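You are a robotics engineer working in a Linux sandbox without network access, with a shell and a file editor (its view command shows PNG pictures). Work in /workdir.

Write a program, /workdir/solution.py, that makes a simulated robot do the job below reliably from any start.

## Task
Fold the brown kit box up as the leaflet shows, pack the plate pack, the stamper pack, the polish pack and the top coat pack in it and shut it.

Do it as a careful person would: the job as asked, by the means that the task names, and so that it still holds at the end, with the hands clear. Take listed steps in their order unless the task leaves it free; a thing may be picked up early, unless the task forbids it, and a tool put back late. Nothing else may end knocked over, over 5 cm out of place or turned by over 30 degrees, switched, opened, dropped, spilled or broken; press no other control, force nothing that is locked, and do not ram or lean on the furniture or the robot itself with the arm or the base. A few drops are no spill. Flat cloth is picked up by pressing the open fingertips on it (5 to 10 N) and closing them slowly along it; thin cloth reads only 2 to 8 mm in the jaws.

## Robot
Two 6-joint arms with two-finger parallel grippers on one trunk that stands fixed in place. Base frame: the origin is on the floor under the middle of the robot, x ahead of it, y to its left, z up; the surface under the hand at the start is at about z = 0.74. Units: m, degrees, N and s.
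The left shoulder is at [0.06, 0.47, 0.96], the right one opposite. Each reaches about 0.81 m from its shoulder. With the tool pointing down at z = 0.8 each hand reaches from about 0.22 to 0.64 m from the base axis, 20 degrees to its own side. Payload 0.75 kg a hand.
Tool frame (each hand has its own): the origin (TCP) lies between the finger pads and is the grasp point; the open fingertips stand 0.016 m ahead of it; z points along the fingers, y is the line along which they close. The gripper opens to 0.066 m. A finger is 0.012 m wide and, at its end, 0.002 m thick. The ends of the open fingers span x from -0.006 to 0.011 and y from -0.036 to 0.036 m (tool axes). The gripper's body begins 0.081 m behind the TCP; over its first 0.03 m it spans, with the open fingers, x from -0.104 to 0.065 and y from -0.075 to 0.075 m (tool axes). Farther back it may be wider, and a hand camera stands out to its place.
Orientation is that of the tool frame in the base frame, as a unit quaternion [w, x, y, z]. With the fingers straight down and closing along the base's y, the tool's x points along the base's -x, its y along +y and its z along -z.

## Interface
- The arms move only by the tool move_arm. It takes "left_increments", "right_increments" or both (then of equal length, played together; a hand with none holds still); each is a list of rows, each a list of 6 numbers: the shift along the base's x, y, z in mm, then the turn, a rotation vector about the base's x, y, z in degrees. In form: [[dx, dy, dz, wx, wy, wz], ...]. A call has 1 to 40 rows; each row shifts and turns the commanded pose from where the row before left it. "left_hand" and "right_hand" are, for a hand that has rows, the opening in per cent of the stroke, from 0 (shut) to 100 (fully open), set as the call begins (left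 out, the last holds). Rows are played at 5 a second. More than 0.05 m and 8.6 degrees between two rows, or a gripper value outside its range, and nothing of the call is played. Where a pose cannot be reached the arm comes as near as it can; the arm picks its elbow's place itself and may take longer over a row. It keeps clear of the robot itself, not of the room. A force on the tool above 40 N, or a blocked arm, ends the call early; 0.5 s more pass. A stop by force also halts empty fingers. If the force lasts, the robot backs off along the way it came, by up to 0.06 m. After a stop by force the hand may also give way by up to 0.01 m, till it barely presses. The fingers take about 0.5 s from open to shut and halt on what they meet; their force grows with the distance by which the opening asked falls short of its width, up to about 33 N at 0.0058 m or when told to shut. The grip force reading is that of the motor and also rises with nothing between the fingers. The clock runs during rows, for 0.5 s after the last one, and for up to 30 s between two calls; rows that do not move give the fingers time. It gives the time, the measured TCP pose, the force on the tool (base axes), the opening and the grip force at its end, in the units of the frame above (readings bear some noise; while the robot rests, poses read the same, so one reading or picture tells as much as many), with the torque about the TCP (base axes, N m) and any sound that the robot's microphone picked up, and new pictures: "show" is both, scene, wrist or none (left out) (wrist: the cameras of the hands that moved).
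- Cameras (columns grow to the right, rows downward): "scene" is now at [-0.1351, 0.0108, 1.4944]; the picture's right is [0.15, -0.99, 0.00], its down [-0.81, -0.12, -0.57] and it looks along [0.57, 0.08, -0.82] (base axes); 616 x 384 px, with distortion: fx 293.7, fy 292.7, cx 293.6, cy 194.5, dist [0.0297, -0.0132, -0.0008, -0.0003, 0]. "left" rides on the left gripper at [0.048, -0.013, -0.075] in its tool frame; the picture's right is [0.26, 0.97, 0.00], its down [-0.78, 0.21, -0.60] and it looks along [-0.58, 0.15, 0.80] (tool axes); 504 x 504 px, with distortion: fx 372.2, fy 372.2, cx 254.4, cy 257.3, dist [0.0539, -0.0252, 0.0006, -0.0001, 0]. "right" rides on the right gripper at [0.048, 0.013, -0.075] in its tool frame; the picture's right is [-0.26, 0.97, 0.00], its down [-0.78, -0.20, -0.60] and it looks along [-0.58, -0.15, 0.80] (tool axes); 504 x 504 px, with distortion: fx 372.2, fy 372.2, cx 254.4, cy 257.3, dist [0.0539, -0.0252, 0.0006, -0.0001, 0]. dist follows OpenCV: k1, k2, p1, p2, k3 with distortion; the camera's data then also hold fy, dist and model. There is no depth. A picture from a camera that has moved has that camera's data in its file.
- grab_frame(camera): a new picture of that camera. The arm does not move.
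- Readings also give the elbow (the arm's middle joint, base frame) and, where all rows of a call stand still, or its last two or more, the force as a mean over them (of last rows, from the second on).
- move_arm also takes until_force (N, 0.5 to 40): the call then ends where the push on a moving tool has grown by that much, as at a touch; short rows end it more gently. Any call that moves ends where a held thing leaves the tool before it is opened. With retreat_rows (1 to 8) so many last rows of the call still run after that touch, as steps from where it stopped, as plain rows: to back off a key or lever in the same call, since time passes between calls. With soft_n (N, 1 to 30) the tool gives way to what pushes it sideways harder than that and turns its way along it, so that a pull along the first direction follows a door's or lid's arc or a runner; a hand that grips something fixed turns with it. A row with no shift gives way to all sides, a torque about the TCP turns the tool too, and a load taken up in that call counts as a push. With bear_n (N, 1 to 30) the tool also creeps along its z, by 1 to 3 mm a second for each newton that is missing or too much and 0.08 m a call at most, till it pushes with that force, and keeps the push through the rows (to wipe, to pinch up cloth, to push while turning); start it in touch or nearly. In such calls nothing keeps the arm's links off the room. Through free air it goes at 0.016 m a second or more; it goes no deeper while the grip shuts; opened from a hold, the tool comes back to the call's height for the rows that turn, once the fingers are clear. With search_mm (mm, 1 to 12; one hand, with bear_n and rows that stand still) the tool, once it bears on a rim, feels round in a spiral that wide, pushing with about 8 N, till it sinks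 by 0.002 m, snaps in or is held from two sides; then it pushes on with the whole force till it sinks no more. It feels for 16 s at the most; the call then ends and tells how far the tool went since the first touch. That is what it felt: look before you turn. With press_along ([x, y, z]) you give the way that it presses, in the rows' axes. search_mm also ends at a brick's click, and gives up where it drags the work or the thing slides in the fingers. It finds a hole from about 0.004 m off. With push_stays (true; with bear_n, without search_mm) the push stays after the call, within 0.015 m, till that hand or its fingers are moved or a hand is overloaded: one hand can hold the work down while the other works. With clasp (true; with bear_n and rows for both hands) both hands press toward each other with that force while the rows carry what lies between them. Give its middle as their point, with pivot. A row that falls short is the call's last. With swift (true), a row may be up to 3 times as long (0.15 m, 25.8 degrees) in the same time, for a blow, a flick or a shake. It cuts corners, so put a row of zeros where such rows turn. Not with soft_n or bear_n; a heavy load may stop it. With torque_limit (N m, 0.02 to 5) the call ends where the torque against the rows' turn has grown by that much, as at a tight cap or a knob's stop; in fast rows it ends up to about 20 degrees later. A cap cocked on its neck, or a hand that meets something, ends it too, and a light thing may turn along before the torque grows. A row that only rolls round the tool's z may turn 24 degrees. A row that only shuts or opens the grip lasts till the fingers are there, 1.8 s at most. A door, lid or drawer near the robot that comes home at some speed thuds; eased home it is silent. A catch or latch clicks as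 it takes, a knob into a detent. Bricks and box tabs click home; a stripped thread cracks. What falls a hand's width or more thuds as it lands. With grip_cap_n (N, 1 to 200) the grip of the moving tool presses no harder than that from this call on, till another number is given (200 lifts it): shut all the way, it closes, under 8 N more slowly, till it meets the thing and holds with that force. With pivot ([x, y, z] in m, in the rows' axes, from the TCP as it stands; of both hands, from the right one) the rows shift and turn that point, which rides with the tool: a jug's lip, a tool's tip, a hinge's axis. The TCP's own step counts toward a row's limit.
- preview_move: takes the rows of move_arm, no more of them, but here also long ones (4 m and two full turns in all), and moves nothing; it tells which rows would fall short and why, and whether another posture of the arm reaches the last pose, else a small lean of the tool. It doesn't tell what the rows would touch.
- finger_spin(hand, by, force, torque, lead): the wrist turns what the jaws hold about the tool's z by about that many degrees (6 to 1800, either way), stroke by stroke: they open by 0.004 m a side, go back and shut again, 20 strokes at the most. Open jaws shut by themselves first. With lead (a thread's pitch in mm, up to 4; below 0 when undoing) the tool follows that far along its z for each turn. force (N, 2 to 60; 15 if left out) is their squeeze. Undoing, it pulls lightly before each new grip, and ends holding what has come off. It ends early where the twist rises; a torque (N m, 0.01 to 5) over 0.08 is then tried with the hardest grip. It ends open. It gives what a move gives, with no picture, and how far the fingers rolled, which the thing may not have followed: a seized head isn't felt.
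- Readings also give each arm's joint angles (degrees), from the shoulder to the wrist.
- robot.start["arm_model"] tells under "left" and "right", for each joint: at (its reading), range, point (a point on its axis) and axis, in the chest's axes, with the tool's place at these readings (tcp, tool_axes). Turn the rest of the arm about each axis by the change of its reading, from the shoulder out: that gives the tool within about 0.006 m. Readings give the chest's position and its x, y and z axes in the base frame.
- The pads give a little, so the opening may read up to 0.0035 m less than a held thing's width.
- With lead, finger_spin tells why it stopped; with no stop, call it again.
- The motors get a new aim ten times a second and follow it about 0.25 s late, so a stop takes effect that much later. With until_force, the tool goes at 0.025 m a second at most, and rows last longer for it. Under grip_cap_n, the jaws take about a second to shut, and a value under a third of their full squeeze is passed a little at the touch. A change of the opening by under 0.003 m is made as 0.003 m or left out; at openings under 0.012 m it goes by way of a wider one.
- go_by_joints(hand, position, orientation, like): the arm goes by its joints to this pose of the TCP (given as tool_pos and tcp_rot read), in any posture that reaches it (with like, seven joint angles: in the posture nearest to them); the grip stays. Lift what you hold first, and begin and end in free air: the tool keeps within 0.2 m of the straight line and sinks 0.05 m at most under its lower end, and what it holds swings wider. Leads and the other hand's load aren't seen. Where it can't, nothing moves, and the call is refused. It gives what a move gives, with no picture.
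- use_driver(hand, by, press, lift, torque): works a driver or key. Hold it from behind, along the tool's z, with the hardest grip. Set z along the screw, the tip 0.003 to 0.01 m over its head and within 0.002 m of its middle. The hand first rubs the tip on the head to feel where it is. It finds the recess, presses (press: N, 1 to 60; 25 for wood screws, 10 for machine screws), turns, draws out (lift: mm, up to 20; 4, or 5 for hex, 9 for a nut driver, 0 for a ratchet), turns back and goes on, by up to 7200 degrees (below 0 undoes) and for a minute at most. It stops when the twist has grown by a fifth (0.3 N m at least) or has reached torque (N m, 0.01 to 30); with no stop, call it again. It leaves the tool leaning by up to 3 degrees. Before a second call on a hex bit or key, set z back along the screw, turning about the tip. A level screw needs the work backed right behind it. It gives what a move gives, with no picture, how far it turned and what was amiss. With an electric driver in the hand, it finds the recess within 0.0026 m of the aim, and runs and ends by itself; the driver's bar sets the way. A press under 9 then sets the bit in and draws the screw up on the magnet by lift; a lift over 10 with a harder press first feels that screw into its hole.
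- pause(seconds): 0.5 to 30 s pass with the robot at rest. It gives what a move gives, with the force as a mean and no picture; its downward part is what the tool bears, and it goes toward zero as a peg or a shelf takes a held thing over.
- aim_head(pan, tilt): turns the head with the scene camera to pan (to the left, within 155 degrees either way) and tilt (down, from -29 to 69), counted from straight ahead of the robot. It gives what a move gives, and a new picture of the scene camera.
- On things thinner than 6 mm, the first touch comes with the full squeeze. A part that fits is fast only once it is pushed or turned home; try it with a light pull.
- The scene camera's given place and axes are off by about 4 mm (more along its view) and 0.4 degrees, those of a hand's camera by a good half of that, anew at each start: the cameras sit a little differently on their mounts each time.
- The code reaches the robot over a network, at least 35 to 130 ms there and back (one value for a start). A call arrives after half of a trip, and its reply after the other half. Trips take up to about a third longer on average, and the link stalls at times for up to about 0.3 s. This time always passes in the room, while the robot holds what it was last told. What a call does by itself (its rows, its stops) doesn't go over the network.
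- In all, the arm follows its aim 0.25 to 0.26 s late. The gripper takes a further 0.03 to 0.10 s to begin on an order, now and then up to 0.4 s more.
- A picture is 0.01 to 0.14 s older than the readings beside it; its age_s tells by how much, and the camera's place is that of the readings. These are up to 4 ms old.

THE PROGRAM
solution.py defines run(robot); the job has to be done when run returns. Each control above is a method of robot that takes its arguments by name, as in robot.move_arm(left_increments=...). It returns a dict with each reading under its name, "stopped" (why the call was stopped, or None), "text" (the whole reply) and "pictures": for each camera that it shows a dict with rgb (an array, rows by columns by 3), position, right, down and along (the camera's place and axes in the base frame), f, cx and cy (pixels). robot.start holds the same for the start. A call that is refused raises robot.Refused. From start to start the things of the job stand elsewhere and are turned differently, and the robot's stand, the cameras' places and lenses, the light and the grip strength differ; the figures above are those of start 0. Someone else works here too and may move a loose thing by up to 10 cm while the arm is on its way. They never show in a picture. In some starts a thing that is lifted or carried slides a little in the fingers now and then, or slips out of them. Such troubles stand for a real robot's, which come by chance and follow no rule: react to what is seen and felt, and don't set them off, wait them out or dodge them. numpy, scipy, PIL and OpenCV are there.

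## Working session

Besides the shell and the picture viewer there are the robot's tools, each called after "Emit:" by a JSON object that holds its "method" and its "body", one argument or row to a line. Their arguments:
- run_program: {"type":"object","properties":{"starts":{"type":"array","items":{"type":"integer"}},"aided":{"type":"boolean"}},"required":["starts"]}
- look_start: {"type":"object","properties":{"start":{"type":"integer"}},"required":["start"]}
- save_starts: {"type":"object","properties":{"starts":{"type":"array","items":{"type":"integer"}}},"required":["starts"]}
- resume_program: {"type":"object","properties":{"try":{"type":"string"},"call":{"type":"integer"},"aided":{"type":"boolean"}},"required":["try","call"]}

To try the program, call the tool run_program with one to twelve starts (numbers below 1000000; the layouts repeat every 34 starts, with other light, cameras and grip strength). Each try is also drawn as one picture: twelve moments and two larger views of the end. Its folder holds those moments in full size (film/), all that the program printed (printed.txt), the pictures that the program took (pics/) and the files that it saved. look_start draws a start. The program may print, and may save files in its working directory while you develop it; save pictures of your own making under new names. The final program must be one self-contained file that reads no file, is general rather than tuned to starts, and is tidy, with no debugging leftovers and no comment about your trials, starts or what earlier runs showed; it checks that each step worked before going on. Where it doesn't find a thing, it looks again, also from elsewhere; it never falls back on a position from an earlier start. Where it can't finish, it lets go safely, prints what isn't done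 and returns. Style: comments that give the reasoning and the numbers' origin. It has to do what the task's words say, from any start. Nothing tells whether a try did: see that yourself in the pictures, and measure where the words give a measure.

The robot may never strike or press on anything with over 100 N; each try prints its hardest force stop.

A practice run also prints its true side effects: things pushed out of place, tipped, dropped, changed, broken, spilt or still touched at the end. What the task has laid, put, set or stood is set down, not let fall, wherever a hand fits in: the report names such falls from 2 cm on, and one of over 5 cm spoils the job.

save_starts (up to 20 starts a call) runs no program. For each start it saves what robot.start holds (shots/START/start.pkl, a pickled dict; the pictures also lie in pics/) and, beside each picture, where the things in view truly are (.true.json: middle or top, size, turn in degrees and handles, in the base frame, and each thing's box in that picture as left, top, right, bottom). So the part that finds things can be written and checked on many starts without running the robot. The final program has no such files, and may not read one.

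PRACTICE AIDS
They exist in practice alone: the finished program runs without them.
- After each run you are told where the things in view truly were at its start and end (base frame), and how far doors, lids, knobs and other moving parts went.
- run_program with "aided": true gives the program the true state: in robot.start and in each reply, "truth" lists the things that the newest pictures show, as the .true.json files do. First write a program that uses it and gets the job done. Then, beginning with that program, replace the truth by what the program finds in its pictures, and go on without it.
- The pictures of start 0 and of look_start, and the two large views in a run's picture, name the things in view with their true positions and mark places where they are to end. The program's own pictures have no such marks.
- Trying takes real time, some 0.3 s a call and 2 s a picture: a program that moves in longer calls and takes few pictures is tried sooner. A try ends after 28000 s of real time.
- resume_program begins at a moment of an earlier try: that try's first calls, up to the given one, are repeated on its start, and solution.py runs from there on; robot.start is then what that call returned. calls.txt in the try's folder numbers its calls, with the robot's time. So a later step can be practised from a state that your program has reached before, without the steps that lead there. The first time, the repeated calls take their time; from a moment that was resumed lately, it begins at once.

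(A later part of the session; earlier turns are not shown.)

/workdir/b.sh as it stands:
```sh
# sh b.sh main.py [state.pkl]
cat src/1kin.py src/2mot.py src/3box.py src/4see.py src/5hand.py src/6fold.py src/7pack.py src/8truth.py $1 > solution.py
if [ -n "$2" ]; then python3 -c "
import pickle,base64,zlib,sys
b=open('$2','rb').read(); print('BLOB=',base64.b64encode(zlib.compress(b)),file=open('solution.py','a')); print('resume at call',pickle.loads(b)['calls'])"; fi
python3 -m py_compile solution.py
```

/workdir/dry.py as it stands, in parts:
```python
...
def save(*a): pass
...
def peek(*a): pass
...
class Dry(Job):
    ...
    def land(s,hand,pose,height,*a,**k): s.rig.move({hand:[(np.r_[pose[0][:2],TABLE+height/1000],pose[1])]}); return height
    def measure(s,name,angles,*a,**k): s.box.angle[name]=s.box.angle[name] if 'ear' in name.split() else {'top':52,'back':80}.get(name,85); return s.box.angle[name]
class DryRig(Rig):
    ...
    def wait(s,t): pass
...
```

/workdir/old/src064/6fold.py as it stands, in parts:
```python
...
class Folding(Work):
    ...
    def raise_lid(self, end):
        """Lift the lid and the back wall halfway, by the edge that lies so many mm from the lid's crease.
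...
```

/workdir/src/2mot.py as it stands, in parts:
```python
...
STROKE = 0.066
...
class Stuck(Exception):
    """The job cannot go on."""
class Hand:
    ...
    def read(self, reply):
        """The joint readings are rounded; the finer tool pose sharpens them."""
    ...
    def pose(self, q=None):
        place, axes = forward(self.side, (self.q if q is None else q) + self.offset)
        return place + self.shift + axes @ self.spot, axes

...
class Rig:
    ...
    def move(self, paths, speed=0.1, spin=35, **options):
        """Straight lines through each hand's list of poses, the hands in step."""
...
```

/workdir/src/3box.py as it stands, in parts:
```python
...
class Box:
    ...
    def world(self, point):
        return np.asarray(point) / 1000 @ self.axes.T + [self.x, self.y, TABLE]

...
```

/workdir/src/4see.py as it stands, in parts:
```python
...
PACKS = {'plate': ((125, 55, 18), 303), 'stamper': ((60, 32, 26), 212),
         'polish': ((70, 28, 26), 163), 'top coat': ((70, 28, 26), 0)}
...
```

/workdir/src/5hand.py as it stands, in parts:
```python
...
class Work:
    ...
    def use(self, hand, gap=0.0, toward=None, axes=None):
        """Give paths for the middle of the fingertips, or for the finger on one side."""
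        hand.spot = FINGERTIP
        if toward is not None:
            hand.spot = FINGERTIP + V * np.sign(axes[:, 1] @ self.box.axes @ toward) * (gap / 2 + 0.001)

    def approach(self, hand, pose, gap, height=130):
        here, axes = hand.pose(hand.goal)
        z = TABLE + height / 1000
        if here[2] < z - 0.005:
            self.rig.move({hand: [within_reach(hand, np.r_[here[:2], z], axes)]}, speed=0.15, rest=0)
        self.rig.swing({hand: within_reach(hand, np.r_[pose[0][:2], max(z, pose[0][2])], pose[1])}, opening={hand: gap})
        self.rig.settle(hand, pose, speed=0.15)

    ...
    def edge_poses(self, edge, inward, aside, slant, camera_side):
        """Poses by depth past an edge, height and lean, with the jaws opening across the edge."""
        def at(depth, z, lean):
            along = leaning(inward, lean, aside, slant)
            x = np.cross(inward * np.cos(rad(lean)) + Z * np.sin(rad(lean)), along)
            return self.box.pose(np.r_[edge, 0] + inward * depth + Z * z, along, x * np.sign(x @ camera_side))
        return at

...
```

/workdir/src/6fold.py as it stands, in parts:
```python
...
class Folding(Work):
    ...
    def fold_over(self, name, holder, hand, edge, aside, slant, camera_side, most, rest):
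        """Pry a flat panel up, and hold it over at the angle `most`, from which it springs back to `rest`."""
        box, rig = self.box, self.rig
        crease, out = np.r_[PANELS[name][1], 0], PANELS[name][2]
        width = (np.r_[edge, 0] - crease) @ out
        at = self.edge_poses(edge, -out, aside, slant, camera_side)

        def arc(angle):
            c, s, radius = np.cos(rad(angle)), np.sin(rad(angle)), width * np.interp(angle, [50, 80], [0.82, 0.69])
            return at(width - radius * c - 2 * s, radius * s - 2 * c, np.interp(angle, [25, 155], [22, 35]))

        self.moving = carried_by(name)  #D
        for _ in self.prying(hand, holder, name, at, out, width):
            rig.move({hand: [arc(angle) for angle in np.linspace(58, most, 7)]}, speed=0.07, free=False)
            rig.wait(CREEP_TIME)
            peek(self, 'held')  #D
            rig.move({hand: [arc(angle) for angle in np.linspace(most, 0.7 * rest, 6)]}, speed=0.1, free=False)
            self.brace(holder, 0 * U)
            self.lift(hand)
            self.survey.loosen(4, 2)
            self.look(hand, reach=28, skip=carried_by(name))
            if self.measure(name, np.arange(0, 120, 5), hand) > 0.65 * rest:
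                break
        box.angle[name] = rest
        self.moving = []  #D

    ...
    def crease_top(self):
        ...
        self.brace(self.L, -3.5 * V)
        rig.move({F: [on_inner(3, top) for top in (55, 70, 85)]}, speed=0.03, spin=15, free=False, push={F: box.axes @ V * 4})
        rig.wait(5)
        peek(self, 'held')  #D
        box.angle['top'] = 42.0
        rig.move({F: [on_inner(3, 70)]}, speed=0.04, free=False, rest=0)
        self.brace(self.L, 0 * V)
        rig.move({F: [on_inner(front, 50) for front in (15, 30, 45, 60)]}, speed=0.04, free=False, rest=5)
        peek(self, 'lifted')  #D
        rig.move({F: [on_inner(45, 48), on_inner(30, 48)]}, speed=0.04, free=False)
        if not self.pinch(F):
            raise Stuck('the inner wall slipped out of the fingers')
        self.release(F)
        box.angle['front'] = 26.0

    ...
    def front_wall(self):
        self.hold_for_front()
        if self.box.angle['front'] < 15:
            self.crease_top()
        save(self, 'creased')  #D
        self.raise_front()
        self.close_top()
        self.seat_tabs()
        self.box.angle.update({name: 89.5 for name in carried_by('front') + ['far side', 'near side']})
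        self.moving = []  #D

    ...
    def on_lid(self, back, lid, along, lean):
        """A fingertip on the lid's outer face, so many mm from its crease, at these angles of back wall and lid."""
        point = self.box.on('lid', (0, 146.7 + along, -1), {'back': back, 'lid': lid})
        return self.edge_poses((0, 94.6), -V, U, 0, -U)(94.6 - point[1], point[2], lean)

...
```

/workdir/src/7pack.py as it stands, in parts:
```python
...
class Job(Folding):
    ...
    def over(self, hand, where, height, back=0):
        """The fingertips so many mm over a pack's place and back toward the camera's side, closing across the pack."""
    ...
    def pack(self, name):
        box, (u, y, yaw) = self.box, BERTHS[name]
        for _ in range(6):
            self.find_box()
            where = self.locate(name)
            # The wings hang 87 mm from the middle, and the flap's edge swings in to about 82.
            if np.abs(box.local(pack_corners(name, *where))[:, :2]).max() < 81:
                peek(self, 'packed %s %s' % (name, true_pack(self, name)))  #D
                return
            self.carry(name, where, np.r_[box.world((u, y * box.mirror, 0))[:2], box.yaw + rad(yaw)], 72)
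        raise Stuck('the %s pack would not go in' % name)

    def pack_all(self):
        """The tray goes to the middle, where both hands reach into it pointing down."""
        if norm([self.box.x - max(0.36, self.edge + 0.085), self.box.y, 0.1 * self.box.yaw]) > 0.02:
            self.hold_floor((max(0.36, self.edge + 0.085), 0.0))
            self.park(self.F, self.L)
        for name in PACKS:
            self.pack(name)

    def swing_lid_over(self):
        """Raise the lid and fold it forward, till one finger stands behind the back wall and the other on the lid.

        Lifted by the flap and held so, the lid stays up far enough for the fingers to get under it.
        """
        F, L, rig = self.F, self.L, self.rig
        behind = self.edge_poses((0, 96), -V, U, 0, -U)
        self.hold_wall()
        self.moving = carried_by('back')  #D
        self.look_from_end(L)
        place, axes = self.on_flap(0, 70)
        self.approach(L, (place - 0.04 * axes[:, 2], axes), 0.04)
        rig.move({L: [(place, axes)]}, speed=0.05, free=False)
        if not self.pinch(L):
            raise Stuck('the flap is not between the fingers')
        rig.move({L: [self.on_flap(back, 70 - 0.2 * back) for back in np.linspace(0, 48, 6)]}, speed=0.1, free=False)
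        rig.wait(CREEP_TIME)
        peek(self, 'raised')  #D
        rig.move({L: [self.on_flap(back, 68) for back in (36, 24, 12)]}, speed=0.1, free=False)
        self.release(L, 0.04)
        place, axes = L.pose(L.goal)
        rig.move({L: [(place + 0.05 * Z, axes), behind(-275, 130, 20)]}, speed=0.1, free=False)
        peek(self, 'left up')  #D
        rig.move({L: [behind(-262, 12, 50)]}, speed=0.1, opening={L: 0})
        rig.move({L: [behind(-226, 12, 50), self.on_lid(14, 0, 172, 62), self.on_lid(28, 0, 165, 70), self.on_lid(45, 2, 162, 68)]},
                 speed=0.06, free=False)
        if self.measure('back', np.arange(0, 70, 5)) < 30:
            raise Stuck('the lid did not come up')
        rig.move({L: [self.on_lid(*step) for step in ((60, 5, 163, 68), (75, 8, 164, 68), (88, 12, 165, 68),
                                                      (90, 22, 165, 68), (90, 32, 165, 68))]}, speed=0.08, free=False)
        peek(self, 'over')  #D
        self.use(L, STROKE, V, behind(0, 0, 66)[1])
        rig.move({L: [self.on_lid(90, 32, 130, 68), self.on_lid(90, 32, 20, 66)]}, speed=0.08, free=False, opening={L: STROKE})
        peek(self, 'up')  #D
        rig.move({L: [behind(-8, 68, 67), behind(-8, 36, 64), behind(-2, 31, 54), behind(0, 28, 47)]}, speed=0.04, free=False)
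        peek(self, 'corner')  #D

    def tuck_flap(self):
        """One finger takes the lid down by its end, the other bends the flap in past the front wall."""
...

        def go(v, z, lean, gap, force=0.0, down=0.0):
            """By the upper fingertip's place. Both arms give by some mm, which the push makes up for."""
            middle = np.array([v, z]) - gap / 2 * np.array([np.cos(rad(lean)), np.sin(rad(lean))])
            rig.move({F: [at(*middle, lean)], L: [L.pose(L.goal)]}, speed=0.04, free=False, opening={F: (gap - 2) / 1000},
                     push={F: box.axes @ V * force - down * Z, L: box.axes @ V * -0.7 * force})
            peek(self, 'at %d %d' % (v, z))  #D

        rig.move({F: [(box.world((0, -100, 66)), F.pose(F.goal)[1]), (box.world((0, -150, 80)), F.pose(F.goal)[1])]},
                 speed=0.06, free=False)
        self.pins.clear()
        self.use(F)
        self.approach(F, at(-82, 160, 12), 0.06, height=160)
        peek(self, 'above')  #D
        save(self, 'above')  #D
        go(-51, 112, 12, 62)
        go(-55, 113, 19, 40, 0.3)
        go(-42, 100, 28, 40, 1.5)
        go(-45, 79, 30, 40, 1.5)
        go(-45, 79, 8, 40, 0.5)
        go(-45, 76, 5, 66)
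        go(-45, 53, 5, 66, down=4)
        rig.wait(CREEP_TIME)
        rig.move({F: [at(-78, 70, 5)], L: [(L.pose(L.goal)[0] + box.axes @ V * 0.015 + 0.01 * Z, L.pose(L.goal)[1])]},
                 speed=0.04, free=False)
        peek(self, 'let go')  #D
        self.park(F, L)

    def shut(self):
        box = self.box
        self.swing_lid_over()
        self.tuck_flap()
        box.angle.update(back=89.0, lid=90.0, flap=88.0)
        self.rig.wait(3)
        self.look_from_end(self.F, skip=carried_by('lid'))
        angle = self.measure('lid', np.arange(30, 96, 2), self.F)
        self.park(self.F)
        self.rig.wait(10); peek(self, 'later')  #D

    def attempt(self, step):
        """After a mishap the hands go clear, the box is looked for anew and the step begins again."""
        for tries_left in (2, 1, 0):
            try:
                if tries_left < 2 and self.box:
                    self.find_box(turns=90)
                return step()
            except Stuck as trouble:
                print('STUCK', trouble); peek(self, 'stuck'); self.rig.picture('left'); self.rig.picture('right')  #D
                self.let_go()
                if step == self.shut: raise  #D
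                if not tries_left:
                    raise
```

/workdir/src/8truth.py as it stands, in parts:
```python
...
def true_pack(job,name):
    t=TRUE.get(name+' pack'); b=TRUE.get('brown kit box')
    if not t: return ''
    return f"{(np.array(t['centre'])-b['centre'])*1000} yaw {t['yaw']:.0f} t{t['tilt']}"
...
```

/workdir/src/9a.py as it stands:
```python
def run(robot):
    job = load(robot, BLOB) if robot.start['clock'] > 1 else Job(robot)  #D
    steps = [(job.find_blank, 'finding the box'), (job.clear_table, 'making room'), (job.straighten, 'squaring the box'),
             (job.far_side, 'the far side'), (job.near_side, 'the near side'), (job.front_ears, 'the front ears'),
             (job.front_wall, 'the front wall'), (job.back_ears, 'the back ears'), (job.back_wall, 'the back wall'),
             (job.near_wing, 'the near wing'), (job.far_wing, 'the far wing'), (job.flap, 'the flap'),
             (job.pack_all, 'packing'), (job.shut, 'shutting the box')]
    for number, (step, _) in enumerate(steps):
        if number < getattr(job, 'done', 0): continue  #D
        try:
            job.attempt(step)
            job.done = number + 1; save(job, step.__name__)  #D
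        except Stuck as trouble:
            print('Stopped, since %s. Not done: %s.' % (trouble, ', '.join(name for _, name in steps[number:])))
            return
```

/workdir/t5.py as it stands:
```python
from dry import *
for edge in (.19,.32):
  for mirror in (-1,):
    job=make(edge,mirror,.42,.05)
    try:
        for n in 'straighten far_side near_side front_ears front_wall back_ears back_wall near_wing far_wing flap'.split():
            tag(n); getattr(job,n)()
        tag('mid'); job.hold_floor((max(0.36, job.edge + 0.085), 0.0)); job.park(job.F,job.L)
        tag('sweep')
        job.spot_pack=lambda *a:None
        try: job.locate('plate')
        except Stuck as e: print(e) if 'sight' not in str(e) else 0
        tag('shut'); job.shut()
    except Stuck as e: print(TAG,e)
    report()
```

View /workdir/runs/066_start16/film.png

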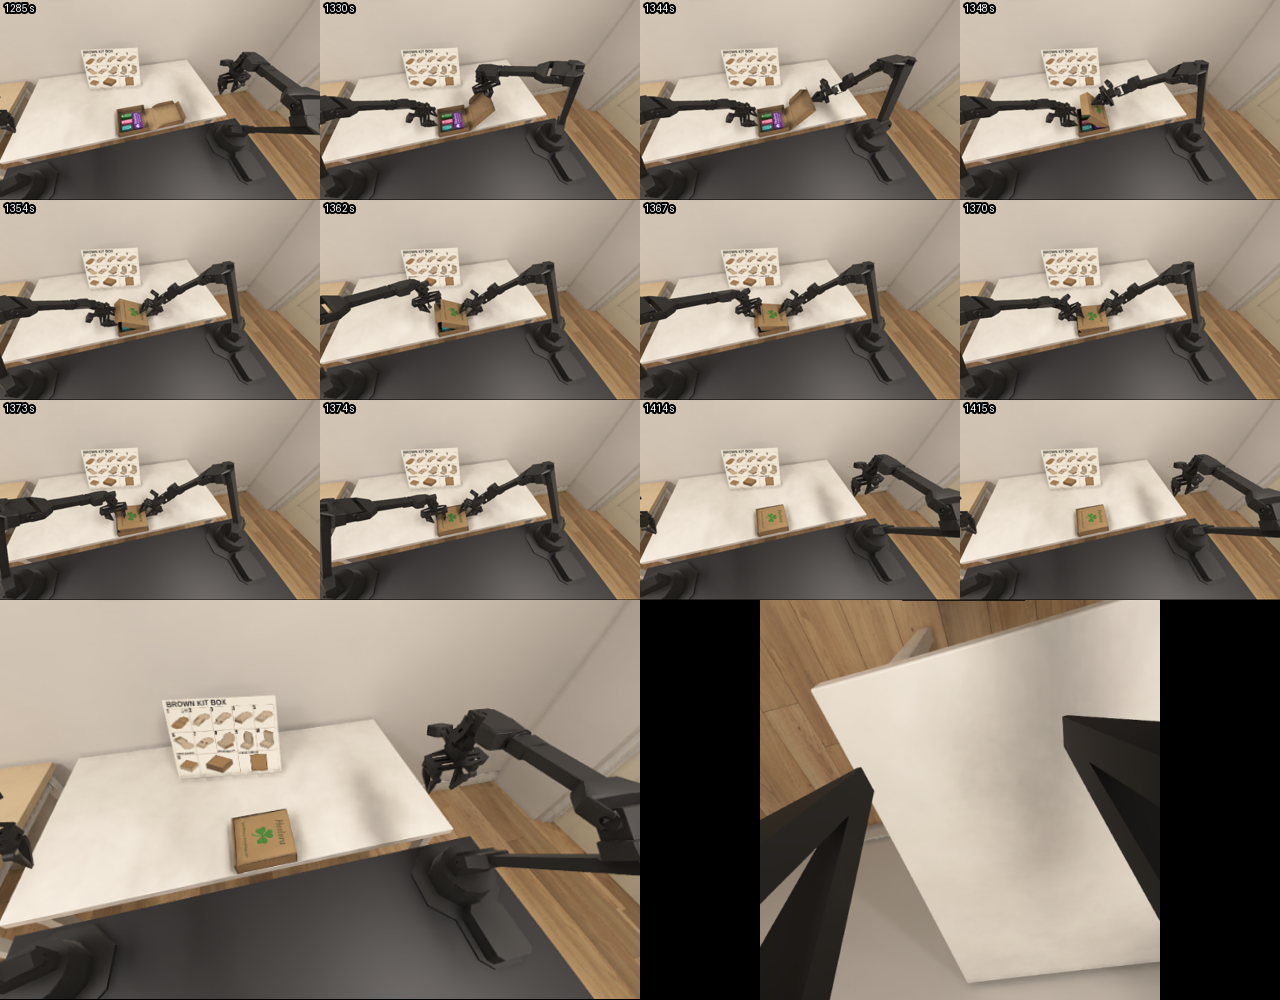

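```bash
cd /workdir && python3 - <<'EOF'
def sub(path, old, new):
    s=open(path).read(); assert s.count(old)==1,(path,old[:50],s.count(old)); open(path,'w').write(s.replace(old,new))
def cut(path, start, end, new):
    s=open(path).read(); i=s.index(start); j=s.index(end,i+1) if end else len(s); open(path,'w').write(s[:i]+new+s[j:])
P='src/7pack.py'
sub(P,'''    def swing_lid_over(self):
        """Raise the lid and fold it forward, till one finger stands behind the back wall and the other on the lid.

        Lifted by the flap and held so, the lid stays up far enough for the fingers to get under it.
        """
        F, L, rig = self.F, self.L, self.rig
''','''    def raise_lid(self):
        """Lifted by the flap and held so, the lid stays up far enough for the fingers to get under it and push it over."""
        L, rig = self.L, self.rig
''')
sub(P,'''        peek(self, 'over')  #D
        self.use(L, STROKE, V, behind(0, 0, 66)[1])
        rig.move({L: [self.on_lid(90, 32, 130, 68), self.on_lid(90, 32, 20, 66)]}, speed=0.08, free=False, opening={L: STROKE})
        peek(self, 'up')  #D
        rig.move({L: [behind(-8, 68, 67), behind(-8, 36, 64), behind(-2, 31, 54), behind(0, 28, 47)]}, speed=0.04, free=False)
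''','''        self.box.angle.update(back=88.0, lid=17.0)

    def take_corner(self):
        """One finger goes behind the back wall and the other holds the lid a little over halfway down."""
        L, rig = self.L, self.rig
        behind = self.edge_poses((0, 96), -V, U, 0, -U)
        self.use(L, STROKE, V, behind(0, 0, 66)[1])
        if not self.pins:
            self.approach(L, behind(-50, 110, 66), STROKE)
        rig.move({L: [self.on_lid(90, 32, 130 if self.pins else 40, 68), self.on_lid(90, 32, 20, 66)]},
                 speed=0.08, free=False, opening={L: STROKE})
        # The finger's back lies level, so it has to be well past the crease before it goes down.
        rig.move({L: [behind(-8, 68, 67), behind(-8, 36, 64), behind(-3, 31, 54), behind(-1, 28, 47)]}, speed=0.04, free=False)
''')
sub(P,'''        rig.move({F: [(box.world((0, -100, 66)), F.pose(F.goal)[1]), (box.world((0, -150, 80)), F.pose(F.goal)[1])]},
                 speed=0.06, free=False)
        self.pins.clear()
''','''        if self.pins.pop(F.name, None):
            rig.move({F: [(box.world(point), F.pose(F.goal)[1]) for point in ((0, -100, 66), (0, -150, 80))]}, speed=0.06, free=False)
''')
sub(P,'''        peek(self, 'above')  #D
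        save(self, 'above')  #D
''','')
sub(P,"            peek(self, 'at %d %d' % (v, z))  #D\n","            if z in (100, 79, 53): peek(self, 'at %d %d' % (v, z))  #D\n")
sub(P,"go(-45, 53, 5, 66, down=4)","go(-45, 53, 5, 66, down=2.5)")
sub(P,"        peek(self, 'let go')  #D\n","")
cut(P,'    def shut(self):','    def attempt','''    def shut(self):
        box = self.box
        if box.angle['back'] < 60:
            self.raise_lid()
        self.take_corner()
        self.tuck_flap()
        box.angle.update(back=90.0, flap=88.0)
        self.rig.wait(10)
        if self.measure('lid', np.arange(10, 95, 2)) < 85:
            raise Stuck('the lid sprang open again')

''')
sub(P,"                if step == self.shut: raise  #D\n","")
sub(P,'''        for name in PACKS:
            self.pack(name)
''','''        # The second round only looks whether each still lies there.
        for name in 2 * list(PACKS):
            self.pack(name)
''')
sub(P,"                peek(self, 'packed %s %s' % (name, true_pack(self, name)))  #D\n","                if _: peek(self, 'packed %s %s' % (name, true_pack(self, name)))  #D\n")
sub(P,"        peek(self, 'raised')  #D\n","")
sub('src/6fold.py',"            peek(self, 'held')  #D\n            rig.move({hand: [arc","            rig.move({hand: [arc")
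sub('src/6fold.py',"        peek(self, 'lifted')  #D\n","")
sub('src/6fold.py',"        save(self, 'creased')  #D\n","")
sub('dry.py',"{'top':52,'back':80}","{'top':52,'back':80,'lid':90}")
EOF
python3 t5.py | cut -c1-50,500-; sh b.sh src/9a.py
```

```text
near_side: hands=28(fold_over/near_side) F:far sidnt=0(press/hold) F:top=1(bear/hold) F:inner=1(press/hold) F:far front ear=8(bear/hold) F:near front ear=8(press/hold)
near_side: hands=28(fold_over/near_side) F:far sid: table=11(raise_lid/shut) F:front=0(press/hold) F:top=1(bear/hold) F:inner=1(press/hold) F:far front ear=8(press/hold) F:near front ear=8(press/hold)
```

Emit:
{"method": "run_program", "body": {
  "starts": [0,11,2,7,20,14,24,31],
  "aided": true
}}

```text
start 0: the program ran to its end; ended at 1434 s after 966 calls; force stops 1, the hardest at 40 N; side effects: none; picture: runs/067_start0/film.png
truly, at the start (base frame, m): brown kit box middle [0.338, 0.119, 0.741], turned 4.0 degrees; plate pack middle [0.475, -0.374, 0.749], turned -14.0 degrees; brown kit box inside top [0.338, 0.121, 0.742], turned 4.0 degrees; stamper pack middle [0.29, -0.239, 0.753], turned -48.0 degrees; polish pack middle [0.557, 0.337, 0.753], turned 129.0 degrees; top coat pack middle [0.557, 0.517, 0.753], turned 156.0 degrees; brown kit box inner wall middle [0.349, -0.057, 0.741], turned to -0.0 degrees (shut 90.0, open 0.0); brown kit box wall top middle [0.347, -0.029, 0.741], turned to -0.0 degrees (shut 90.0, open 0.0); brown kit box front wall middle [0.346, -0.001, 0.741], turned to -0.0 degrees (shut 90.0, open 0.0); brown kit box left front ear middle [0.229, -0.009, 0.741], turned to -0.0 degrees (shut 90.0, open 0.0); brown kit box right front ear middle [0.462, 0.005, 0.741], turned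 to -0.0 degrees (shut 90.0, open 0.0); brown kit box right lid wing middle [0.431, 0.367, 0.741], turned to 0.0 degrees (shut 90.0, open 0.0); brown kit box lid middle [0.323, 0.357, 0.741], turned to 0.0 degrees (shut 90.0, open 0.0); brown kit box right back ear middle [0.447, 0.246, 0.741], turned to 0.0 degrees (shut 90.0, open 0.0); brown kit box back wall middle [0.331, 0.24, 0.741], turned to -0.0 degrees (shut 90.0, open 0.0); brown kit box left side middle [0.221, 0.112, 0.741], turned to -0.0 degrees (shut 90.0, open 0.0)
truly, at the end (base frame, m): brown kit box middle [0.349, -0.017, 0.741], turned 1.0 degrees; plate pack middle [0.347, -0.052, 0.751], turned 1.0 degrees; brown kit box inside top [0.349, -0.016, 0.742], turned 1.0 degrees; stamper pack middle [0.3, 0.018, 0.755], turned -89.0 degrees; polish pack middle [0.391, 0.016, 0.755], turned 91.0 degrees; top coat pack middle [0.345, 0.018, 0.755], turned 91.0 degrees
truly, parts that move: brown kit box inner wall turns from 90 (shut) to 0 (open) degrees: -0 at the start, -4.3 to 105.8 on the way, 91.4 at the end; brown kit box wall top turns from 90 (shut) to 0 (open) degrees: -0 at the start, -0 to 103.4 on the way, 87.8 at the end; brown kit box front wall turns from 90 (shut) to 0 (open) degrees: -0 at the start, -0 to 92.5 on the way, 89.5 at the end; brown kit box left front ear turns from 90 (shut) to 0 (open) degrees: -0 at the start, -10.5 to 146.2 on the way, 89.6 at the end; brown kit box right front ear turns from 90 (shut) to 0 (open) degrees: -0 at the start, -18.8 to 152.4 on the way, 89.6 at the end; brown kit box right lid wing turns from 90 (shut) to 0 (open) degrees: 0 at the start, 0 to 158.5 on the way, 93.9 at the end; brown kit box lid turns from 90 (shut) to 0 (open)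 degrees: 0 at the start, -2.4 to 92.3 on the way, 92.2 at the end; brown kit box right back ear turns from 90 (shut) to 0 (open) degrees: 0 at the start, -18.8 to 157.4 on the way, 90.2 at the end

start 11: the program ran to its end; ended at 910 s after 610 calls; force stops 0; side effects: none; picture: runs/067_start11/film.png
truly, at the start (base frame, m): brown kit box middle [0.437, -0.027, 0.741], turned 179.0 degrees; plate pack middle [0.512, -0.409, 0.751], turned -52.0 degrees; brown kit box inside top [0.437, -0.028, 0.742], turned 179.0 degrees; stamper pack middle [0.666, -0.313, 0.753], turned 113.0 degrees; polish pack middle [0.4, 0.354, 0.753], turned 47.0 degrees; top coat pack middle [0.511, 0.458, 0.753], turned -8.0 degrees; brown kit box right front ear middle [0.322, 0.096, 0.741], turned to -0.0 degrees (shut 90.0, open 0.0); brown kit box right back ear middle [0.318, -0.145, 0.741], turned to 0.0 degrees (shut 90.0, open 0.0); brown kit box wall top middle [0.44, 0.122, 0.741], turned to -0.0 degrees (shut 90.0, open 0.0); brown kit box front wall middle [0.439, 0.094, 0.741], turned to -0.0 degrees (shut 90.0, open 0.0); brown kit box inner wall middle [0.44, 0.15, 0.741], turned to -0.0 degrees (shut 90.0, open 0.0); brown kit box right side middle [0.32, -0.025, 0.741], turned to -0.0 degrees (shut 90.0, open 0.0); brown kit box back wall middle [0.435, -0.148, 0.741], turned to -0.0 degrees (shut 90.0, open 0.0); brown kit box right lid wing middle [0.325, -0.267, 0.741], turned to -0.0 degrees (shut 90.0, open 0.0); brown kit box lid middle [0.433, -0.265, 0.741], turned to 0.0 degrees (shut 90.0, open 0.0); brown kit box left front ear middle [0.556, 0.092, 0.741], turned to 0.0 degrees (shut 90.0, open 0.0)
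truly, at the end (base frame, m): brown kit box middle [0.397, 0.0, 0.741], turned 168.0 degrees; plate pack middle [0.547, -0.541, 0.749], turned 0.0 degrees; brown kit box inside top [0.396, -0.001, 0.742], turned 168.0 degrees; stamper pack middle [0.387, -0.542, 0.753], turned 180.0 degrees; polish pack middle [0.395, 0.536, 0.753], turned 0.0 degrees; top coat pack middle [0.556, 0.535, 0.753], turned 0.0 degrees; brown kit box lid flap middle [0.324, -0.343, 0.741], turned to 1.1 degrees (shut 90.0, open 0.0); brown kit box lid middle [0.347, -0.232, 0.741], turned to 0.0 degrees (shut 90.0, open 0.0); brown kit box right lid wing middle [0.24, -0.213, 0.741], turned to 0.0 degrees (shut 90.0, open 0.0); brown kit box left lid wing middle [0.452, -0.258, 0.741], turned to 0.3 degrees (shut 90.0, open 0.0)
truly, parts that move: brown kit box right front ear turns from 90 (shut) to 0 (open) degrees: -0 at the start, -12.5 to 149.5 on the way, 89.6 at the end; brown kit box right back ear turns from 90 (shut) to 0 (open) degrees: 0 at the start, -12.5 to 0 on the way, -0.2 at the end; brown kit box wall top turns from 90 (shut) to 0 (open) degrees: -0 at the start, -0.1 to 101.6 on the way, 87 at the end; brown kit box front wall turns from 90 (shut) to 0 (open) degrees: -0 at the start, -0 to 91 on the way, 89.5 at the end; brown kit box inner wall turns from 90 (shut) to 0 (open) degrees: -0 at the start, -0 to 106.3 on the way, 92.2 at the end; brown kit box right side turns from 90 (shut) to 0 (open) degrees: -0 at the start, -1.6 to 143.8 on the way, 89.1 at the end; brown kit box back wall turns from 90 (shut) to 0 (open) degrees: -0 at the start, -11.7 to 1.9 on the way, -0 at the end; brown kit box right lid wing turns from 90 (shut) to 0 (open) degrees: -0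 at the start, -0 to 0.1 on the way, 0 at the end

start 2: the program ran to its end; ended at 964 s after 667 calls; force stops 0; side effects: none; picture: runs/067_start2/film.png
truly, at the start (base frame, m): brown kit box middle [0.48, 0.026, 0.741], turned 162.0 degrees; plate pack middle [0.418, -0.348, 0.751], turned -13.0 degrees; brown kit box inside top [0.479, 0.025, 0.742], turned 162.0 degrees; stamper pack middle [0.548, -0.433, 0.753], turned 16.0 degrees; polish pack middle [0.439, 0.443, 0.753], turned -129.0 degrees; top coat pack middle [0.525, 0.33, 0.753], turned 140.0 degrees; brown kit box lid middle [0.407, -0.2, 0.741], turned to 0.0 degrees (shut 90.0, open 0.0); brown kit box lid flap middle [0.372, -0.308, 0.741], turned to -0.0 degrees (shut 90.0, open 0.0); brown kit box left lid wing middle [0.509, -0.237, 0.741], turned to 0.0 degrees (shut 90.0, open 0.0); brown kit box right lid wing middle [0.303, -0.171, 0.741], turned to -0.0 degrees (shut 90.0, open 0.0); brown kit box back wall middle [0.443, -0.089, 0.741], turned to -0.0 degrees (shut 90.0, open 0.0); brown kit box left back ear middle [0.554, -0.124, 0.741], turned to 0.0 degrees (shut 90.0, open 0.0); brown kit box right back ear middle [0.332, -0.053, 0.741], turned to -0.0 degrees (shut 90.0, open 0.0); brown kit box right front ear middle [0.406, 0.177, 0.741], turned to -0.0 degrees (shut 90.0, open 0.0); brown kit box right side middle [0.368, 0.062, 0.741], turned to -0.0 degrees (shut 90.0, open 0.0); brown kit box left side middle [0.591, -0.01, 0.741], turned to 0.0 degrees (shut 90.0, open 0.0)
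truly, at the end (base frame, m): brown kit box middle [0.421, 0.099, 0.741], turned 179.0 degrees; plate pack middle [0.387, -0.54, 0.749], turned -1.0 degrees; brown kit box inside top [0.421, 0.098, 0.742], turned 179.0 degrees; stamper pack middle [0.533, -0.538, 0.753], turned 0.0 degrees; polish pack middle [0.385, 0.541, 0.753], turned -180.0 degrees; top coat pack middle [0.55, 0.543, 0.753], turned -180.0 degrees; brown kit box wall top middle [0.423, 0.226, 0.784], turned to 37.0 degrees (shut 90.0, open 0.0); brown kit box lid flap middle [0.415, -0.252, 0.741], turned to 0.1 degrees (shut 90.0, open 0.0); brown kit box inner wall middle [0.422, 0.202, 0.796], turned to 70.8 degrees (shut 90.0, open 0.0); brown kit box front wall middle [0.423, 0.21, 0.762], turned to 51.7 degrees (shut 90.0, open 0.0)
truly, parts that move: brown kit box lid turns from 90 (shut) to 0 (open) degrees: 0 at the start, -0.7 to 0 on the way, -0.1 at the end; brown kit box lid flap turns from 90 (shut) to 0 (open) degrees: -0 at the start, -0 to 0.1 on the way, 0.1 at the end; brown kit box left lid wing turns from 90 (shut) to 0 (open) degrees: 0 at the start, 0 to 0.1 on the way, 0.1 at the end; brown kit box right lid wing turns from 90 (shut) to 0 (open) degrees: -0 at the start, -0 to 0.1 on the way, 0.1 at the end; brown kit box back wall turns from 90 (shut) to 0 (open) degrees: -0 at the start, -0 to 2.2 on the way, 0.1 at the end; brown kit box left back ear turns from 90 (shut) to 0 (open) degrees: 0 at the start, -19.1 to 0 on the way, -6.3 at the end; brown kit box right back ear turns from 90 (shut) to 0 (open) degrees: -0 at the start, -11.3 to 0.1 on the way, -0 at the end; brown kit box right front ear turns from 90 (shut) to 0 (open) degrees: -0 at the start, -11.3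 to 148.5 on the way, 88.6 at the end

start 7: the program ran to its end; ended at 1651 s after 1117 calls; force stops 1, the hardest at 40 N; side effects: none; picture: runs/067_start7/film.png
truly, at the start (base frame, m): brown kit box middle [0.353, 0.097, 0.741], turned 170.0 degrees; plate pack middle [0.299, -0.27, 0.751], turned -101.0 degrees; brown kit box inside top [0.353, 0.096, 0.742], turned 170.0 degrees; stamper pack middle [0.52, -0.369, 0.753], turned -13.0 degrees; polish pack middle [0.292, 0.452, 0.753], turned 125.0 degrees; top coat pack middle [0.497, 0.574, 0.753], turned -98.0 degrees; brown kit box inner wall middle [0.383, 0.272, 0.741], turned to -0.0 degrees (shut 90.0, open 0.0); brown kit box wall top middle [0.378, 0.244, 0.741], turned to -0.0 degrees (shut 90.0, open 0.0); brown kit box front wall middle [0.374, 0.216, 0.741], turned to -0.0 degrees (shut 90.0, open 0.0); brown kit box right front ear middle [0.259, 0.237, 0.741], turned to -0.0 degrees (shut 90.0, open 0.0); brown kit box left front ear middle [0.489, 0.197, 0.741], turned to -0.0 degrees (shut 90.0, open 0.0); brown kit box back wall middle [0.332, -0.021, 0.741], turned to -0.0 degrees (shut 90.0, open 0.0); brown kit box lid middle [0.312, -0.137, 0.741], turned to -0.0 degrees (shut 90.0, open 0.0); brown kit box right lid wing middle [0.205, -0.122, 0.741], turned to 0.0 degrees (shut 90.0, open 0.0); brown kit box right back ear middle [0.217, -0.001, 0.741], turned to 0.0 degrees (shut 90.0, open 0.0); brown kit box left lid wing middle [0.418, -0.159, 0.741], turned to 0.0 degrees (shut 90.0, open 0.0)
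truly, at the end (base frame, m): 
truly, parts that move: brown kit box inner wall turns from 90 (shut) to 0 (open) degrees: -0 at the start, -0 to 106.3 on the way, 86.6 at the end; brown kit box wall top turns from 90 (shut) to 0 (open) degrees: -0 at the start, -0.1 to 99.6 on the way, 92.6 at the end; brown kit box front wall turns from 90 (shut) to 0 (open) degrees: -0 at the start, -0 to 90.9 on the way, 89.5 at the end; brown kit box right front ear turns from 90 (shut) to 0 (open) degrees: -0 at the start, -9.4 to 143.1 on the way, 89.6 at the end; brown kit box left front ear turns from 90 (shut) to 0 (open) degrees: -0 at the start, -13.4 to 151.3 on the way, 89.6 at the end; brown kit box back wall turns from 90 (shut) to 0 (open) degrees: -0 at the start, -2.7 to 91 on the way, 84.6 at the end; brown kit box lid turns from 90 (shut) to 0 (open) degrees: -0 at the start, -2.1 to 93.8 on the way, 93.8 at the end; brown kit box right lid wing turns from 90 (shut) to 0 (open) degrees: 0 at the start, 0 to 155.4 on the way, 90.2 at the end

start 20: the program ran to its end; ended at 1876 s after 1258 calls; force stops 1, the hardest at 40 N; side effects: none; picture: runs/067_start20/film.png
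truly, at the start (base frame, m): brown kit box middle [0.464, -0.134, 0.741], turned 16.0 degrees; plate pack middle [0.394, -0.539, 0.749], turned -128.0 degrees; brown kit box inside top [0.463, -0.132, 0.742], turned 16.0 degrees; stamper pack middle [0.664, -0.317, 0.753], turned 63.0 degrees; polish pack middle [0.477, 0.319, 0.753], turned 19.0 degrees; top coat pack middle [0.327, 0.339, 0.753], turned -161.0 degrees; brown kit box left lid wing middle [0.292, 0.068, 0.741], turned to 0.0 degrees (shut 90.0, open 0.0); brown kit box left front ear middle [0.385, -0.283, 0.741], turned to -0.0 degrees (shut 90.0, open 0.0); brown kit box inner wall middle [0.513, -0.304, 0.741], turned to -0.0 degrees (shut 90.0, open 0.0); brown kit box wall top middle [0.505, -0.277, 0.741], turned to -0.0 degrees (shut 90.0, open 0.0); brown kit box front wall middle [0.497, -0.25, 0.741], turned to -0.0 degrees (shut 90.0, open 0.0); brown kit box lid middle [0.397, 0.095, 0.741], turned to 0.0 degrees (shut 90.0, open 0.0); brown kit box lid flap middle [0.366, 0.203, 0.741], turned to 0.0 degrees (shut 90.0, open 0.0); brown kit box left back ear middle [0.318, -0.051, 0.741], turned to 0.0 degrees (shut 90.0, open 0.0); brown kit box left side middle [0.351, -0.166, 0.741], turned to 0.0 degrees (shut 90.0, open 0.0); brown kit box back wall middle [0.43, -0.018, 0.741], turned to -0.0 degrees (shut 90.0, open 0.0)
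truly, at the end (base frame, m): 
truly, parts that move: brown kit box left lid wing turns from 90 (shut) to 0 (open) degrees: 0 at the start, 0 to 155.1 on the way, 92 at the end; brown kit box left front ear turns from 90 (shut) to 0 (open) degrees: -0 at the start, -12.5 to 142.3 on the way, 89.6 at the end; brown kit box inner wall turns from 90 (shut) to 0 (open) degrees: -0 at the start, -0 to 106.7 on the way, 91.8 at the end; brown kit box wall top turns from 90 (shut) to 0 (open) degrees: -0 at the start, -0 to 100.9 on the way, 87.4 at the end; brown kit box front wall turns from 90 (shut) to 0 (open) degrees: -0 at the start, -0 to 91.1 on the way, 89.5 at the end; brown kit box lid turns from 90 (shut) to 0 (open) degrees: 0 at the start, -2.2 to 91.7 on the way, 91.7 at the end; brown kit box lid flap turns from 90 (shut) to 0 (open) degrees: 0 at the start, -21.5 to 126.3 on the way, 126.3 at the end; brown kit box left back ear turns from 90 (shut) to 0 (open) degrees: 0 at the start, -12.5 to 156.1 on the way, 89.9 at the end

start 14: the program ran to its end; ended at 928 s after 685 calls; force stops 0; side effects: none; picture: runs/067_start14/film.png
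truly, at the start (base frame, m): brown kit box middle [0.462, 0.004, 0.741], turned 165.0 degrees; plate pack middle [0.538, -0.447, 0.749], turned 25.0 degrees; brown kit box inside top [0.462, 0.003, 0.742], turned 165.0 degrees; stamper pack middle [0.681, -0.359, 0.753], turned 118.0 degrees; polish pack middle [0.456, 0.306, 0.753], turned -178.0 degrees; top coat pack middle [0.439, 0.413, 0.753], turned 157.0 degrees; brown kit box right front ear middle [0.382, 0.152, 0.741], turned to -0.0 degrees (shut 90.0, open 0.0); brown kit box right back ear middle [0.318, -0.08, 0.741], turned to 0.0 degrees (shut 90.0, open 0.0); brown kit box right lid wing middle [0.294, -0.2, 0.741], turned to 0.0 degrees (shut 90.0, open 0.0); brown kit box back wall middle [0.43, -0.112, 0.741], turned to -0.0 degrees (shut 90.0, open 0.0); brown kit box wall top middle [0.502, 0.148, 0.741], turned to -0.0 degrees (shut 90.0, open 0.0); brown kit box inner wall middle [0.509, 0.175, 0.741], turned to -0.0 degrees (shut 90.0, open 0.0); brown kit box front wall middle [0.494, 0.121, 0.741], turned to -0.0 degrees (shut 90.0, open 0.0); brown kit box lid middle [0.399, -0.225, 0.741], turned to 0.0 degrees (shut 90.0, open 0.0); brown kit box right side middle [0.349, 0.035, 0.741], turned to 0.0 degrees (shut 90.0, open 0.0); brown kit box left back ear middle [0.543, -0.142, 0.741], turned to 0.0 degrees (shut 90.0, open 0.0)
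truly, at the end (base frame, m): brown kit box middle [0.414, 0.087, 0.741], turned -179.0 degrees; plate pack middle [0.529, -0.544, 0.749], turned 0.0 degrees; brown kit box inside top [0.414, 0.086, 0.742], turned -179.0 degrees; stamper pack middle [0.39, -0.545, 0.753], turned -179.0 degrees; polish pack middle [0.507, 0.54, 0.753], turned 180.0 degrees; top coat pack middle [0.388, 0.537, 0.753], turned -179.0 degrees; brown kit box inner wall middle [0.411, 0.226, 0.81], turned to 8.9 degrees (shut 90.0, open 0.0); brown kit box lid flap middle [0.421, -0.264, 0.741], turned to 0.0 degrees (shut 90.0, open 0.0); brown kit box wall top middle [0.411, 0.215, 0.784], turned to 5.7 degrees (shut 90.0, open 0.0); brown kit box right front ear middle [0.343, 0.179, 0.773], turned to 87.7 degrees (shut 90.0, open 0.0); brown kit box front wall middle [0.411, 0.198, 0.762], turned to 52.2 degrees (shut 90.0, open 0.0)
truly, parts that move: brown kit box right front ear turns from 90 (shut) to 0 (open) degrees: -0 at the start, -6.9 to 147.6 on the way, 87.7 at the end; brown kit box right back ear turns from 90 (shut) to 0 (open) degrees: 0 at the start, -6.9 to 0 on the way, -0.3 at the end; brown kit box right lid wing turns from 90 (shut) to 0 (open) degrees: 0 at the start, 0 to 0.1 on the way, 0.1 at the end; brown kit box back wall turns from 90 (shut) to 0 (open) degrees: -0 at the start, -0 to 2.1 on the way, -0 at the end; brown kit box wall top turns from 90 (shut) to 0 (open) degrees: -0 at the start, -8.6 to 45 on the way, 5.7 at the end; brown kit box inner wall turns from 90 (shut) to 0 (open) degrees: -0 at the start, -0 to 23.3 on the way, 8.9 at the end; brown kit box front wall turns from 90 (shut) to 0 (open) degrees: -0 at the start, -0 to 94 on the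 way, 52.2 at the end; brown kit box lid turns from 90 (shut) to 0 (open) degrees: 0 at the start, -0.6 to 0.2 on the way, -0 at the end

start 24: the program ran to its end; ended at 834 s after 594 calls; force stops 1, the hardest at 40 N; side effects: none; picture: runs/067_start24/film.png
truly, at the start (base frame, m): brown kit box middle [0.446, 0.152, 0.741], turned 174.0 degrees; plate pack middle [0.383, -0.376, 0.749], turned -108.0 degrees; brown kit box inside top [0.446, 0.151, 0.742], turned 174.0 degrees; stamper pack middle [0.55, -0.259, 0.753], turned 94.0 degrees; polish pack middle [0.333, 0.336, 0.754], turned -109.0 degrees; top coat pack middle [0.502, 0.405, 0.753], turned -18.0 degrees; brown kit box right lid wing middle [0.313, -0.077, 0.741], turned to 0.0 degrees (shut 90.0, open 0.0); brown kit box right side middle [0.329, 0.164, 0.741], turned to -0.0 degrees (shut 90.0, open 0.0); brown kit box lid middle [0.422, -0.085, 0.741], turned to 0.0 degrees (shut 90.0, open 0.0); brown kit box right front ear middle [0.342, 0.285, 0.741], turned to -0.0 degrees (shut 90.0, open 0.0); brown kit box right back ear middle [0.317, 0.045, 0.741], turned to 0.0 degrees (shut 90.0, open 0.0); brown kit box lid flap middle [0.41, -0.197, 0.741], turned to 0.0 degrees (shut 90.0, open 0.0); brown kit box front wall middle [0.458, 0.272, 0.741], turned to -0.0 degrees (shut 90.0, open 0.0); brown kit box back wall middle [0.434, 0.032, 0.741], turned to -0.0 degrees (shut 90.0, open 0.0); brown kit box wall top middle [0.461, 0.3, 0.741], turned to 0.0 degrees (shut 90.0, open 0.0); brown kit box inner wall middle [0.464, 0.328, 0.741], turned to 0.0 degrees (shut 90.0, open 0.0)
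truly, at the end (base frame, m): brown kit box middle [0.417, 0.1, 0.741], turned 179.0 degrees; plate pack middle [0.478, -0.533, 0.749], turned -180.0 degrees; brown kit box inside top [0.417, 0.099, 0.742], turned 179.0 degrees; stamper pack middle [0.337, -0.535, 0.753], turned 0.0 degrees; polish pack middle [0.331, 0.54, 0.753], turned -4.0 degrees; top coat pack middle [0.473, 0.542, 0.753], turned -1.0 degrees; brown kit box wall top middle [0.42, 0.227, 0.784], turned to 39.7 degrees (shut 90.0, open 0.0); brown kit box lid flap middle [0.408, -0.25, 0.741], turned to 0.0 degrees (shut 90.0, open 0.0); brown kit box inner wall middle [0.419, 0.203, 0.795], turned to 68.7 degrees (shut 90.0, open 0.0); brown kit box right front ear middle [0.354, 0.196, 0.77], turned to 87.3 degrees (shut 90.0, open 0.0); brown kit box front wall middle [0.419, 0.211, 0.762], turned to 51.7 degrees (shut 90.0, open 0.0)
truly, parts that move: brown kit box right lid wing turns from 90 (shut) to 0 (open) degrees: 0 at the start, 0 to 0.1 on the way, 0.1 at the end; brown kit box right side turns from 90 (shut) to 0 (open) degrees: -0 at the start, -0.3 to 141.7 on the way, 84 at the end; brown kit box lid turns from 90 (shut) to 0 (open) degrees: 0 at the start, -0.2 to 0 on the way, -0 at the end; brown kit box right front ear turns from 90 (shut) to 0 (open) degrees: -0 at the start, -8.1 to 151.8 on the way, 87.3 at the end; brown kit box right back ear turns from 90 (shut) to 0 (open) degrees: 0 at the start, -8.1 to 0.1 on the way, -0 at the end; brown kit box lid flap turns from 90 (shut) to 0 (open) degrees: 0 at the start, 0 to 0.1 on the way, 0 at the end; brown kit box front wall turns from 90 (shut) to 0 (open) degrees: -0 at the start, -0 to 90.7 on the way, 51.7 at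 the end; brown kit box back wall turns from 90 (shut) to 0 (open) degrees: -0 at the start, -0 to 2.2 on the way, 0 at the end

start 31: the program ran to its end; ended at 851 s after 595 calls; force stops 1, the hardest at 40 N; side effects: none; picture: runs/067_start31/film.png
truly, at the start (base frame, m): brown kit box middle [0.402, -0.053, 0.741], turned 170.0 degrees; plate pack middle [0.438, -0.495, 0.749], turned 11.0 degrees; brown kit box inside top [0.401, -0.055, 0.742], turned 170.0 degrees; stamper pack middle [0.422, -0.345, 0.755], turned 131.0 degrees; polish pack middle [0.381, 0.496, 0.753], turned -34.0 degrees; top coat pack middle [0.383, 0.352, 0.753], turned -82.0 degrees; brown kit box right front ear middle [0.308, 0.087, 0.741], turned to -0.0 degrees (shut 90.0, open 0.0); brown kit box wall top middle [0.428, 0.093, 0.741], turned to -0.0 degrees (shut 90.0, open 0.0); brown kit box front wall middle [0.423, 0.065, 0.741], turned to -0.0 degrees (shut 90.0, open 0.0); brown kit box inner wall middle [0.433, 0.121, 0.741], turned to -0.0 degrees (shut 90.0, open 0.0); brown kit box right side middle [0.286, -0.033, 0.741], turned to -0.0 degrees (shut 90.0, open 0.0); brown kit box right back ear middle [0.265, -0.151, 0.741], turned to 0.0 degrees (shut 90.0, open 0.0); brown kit box back wall middle [0.38, -0.172, 0.741], turned to -0.0 degrees (shut 90.0, open 0.0); brown kit box left front ear middle [0.538, 0.046, 0.741], turned to 0.0 degrees (shut 90.0, open 0.0); brown kit box right lid wing middle [0.252, -0.272, 0.741], turned to 0.0 degrees (shut 90.0, open 0.0); brown kit box lid middle [0.36, -0.287, 0.741], turned to 0.0 degrees (shut 90.0, open 0.0)
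truly, at the end (base frame, m): brown kit box middle [0.413, 0.099, 0.741], turned -179.0 degrees; plate pack middle [0.332, -0.534, 0.749], turned 0.0 degrees; brown kit box inside top [0.413, 0.098, 0.742], turned -179.0 degrees; stamper pack middle [0.586, -0.531, 0.753], turned -179.0 degrees; polish pack middle [0.321, 0.546, 0.753], turned 0.0 degrees; top coat pack middle [0.516, 0.548, 0.753], turned 0.0 degrees; brown kit box lid flap middle [0.42, -0.251, 0.741], turned to 0.1 degrees (shut 90.0, open 0.0); brown kit box wall top middle [0.411, 0.192, 0.793], turned to 86.4 degrees (shut 90.0, open 0.0); brown kit box front wall middle [0.411, 0.194, 0.767], turned to 89.5 degrees (shut 90.0, open 0.0); brown kit box inner wall middle [0.411, 0.189, 0.768], turned to 92.8 degrees (shut 90.0, open 0.0)
truly, parts that move: brown kit box right front ear turns from 90 (shut) to 0 (open) degrees: -0 at the start, -9.3 to 146.1 on the way, 89.6 at the end; brown kit box wall top turns from 90 (shut) to 0 (open) degrees: -0 at the start, -0 to 100.4 on the way, 86.4 at the end; brown kit box front wall turns from 90 (shut) to 0 (open) degrees: -0 at the start, -0 to 90.6 on the way, 89.5 at the end; brown kit box inner wall turns from 90 (shut) to 0 (open) degrees: -0 at the start, -0 to 107.3 on the way, 92.8 at the end; brown kit box right side turns from 90 (shut) to 0 (open) degrees: -0 at the start, -0 to 142.3 on the way, 89.1 at the end; brown kit box right back ear turns from 90 (shut) to 0 (open) degrees: 0 at the start, -9.3 to 0 on the way, -0.3 at the end; brown kit box back wall turns from 90 (shut) to 0 (open) degrees: -0 at the start, -0 to 1.9 on the way, 0.1 at the end; brown kit box left front ear turns from 90 (shut) to 0 (open) degrees: 0 at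 the start, -18.6 to 153 on the way, 89.6 at the end
```

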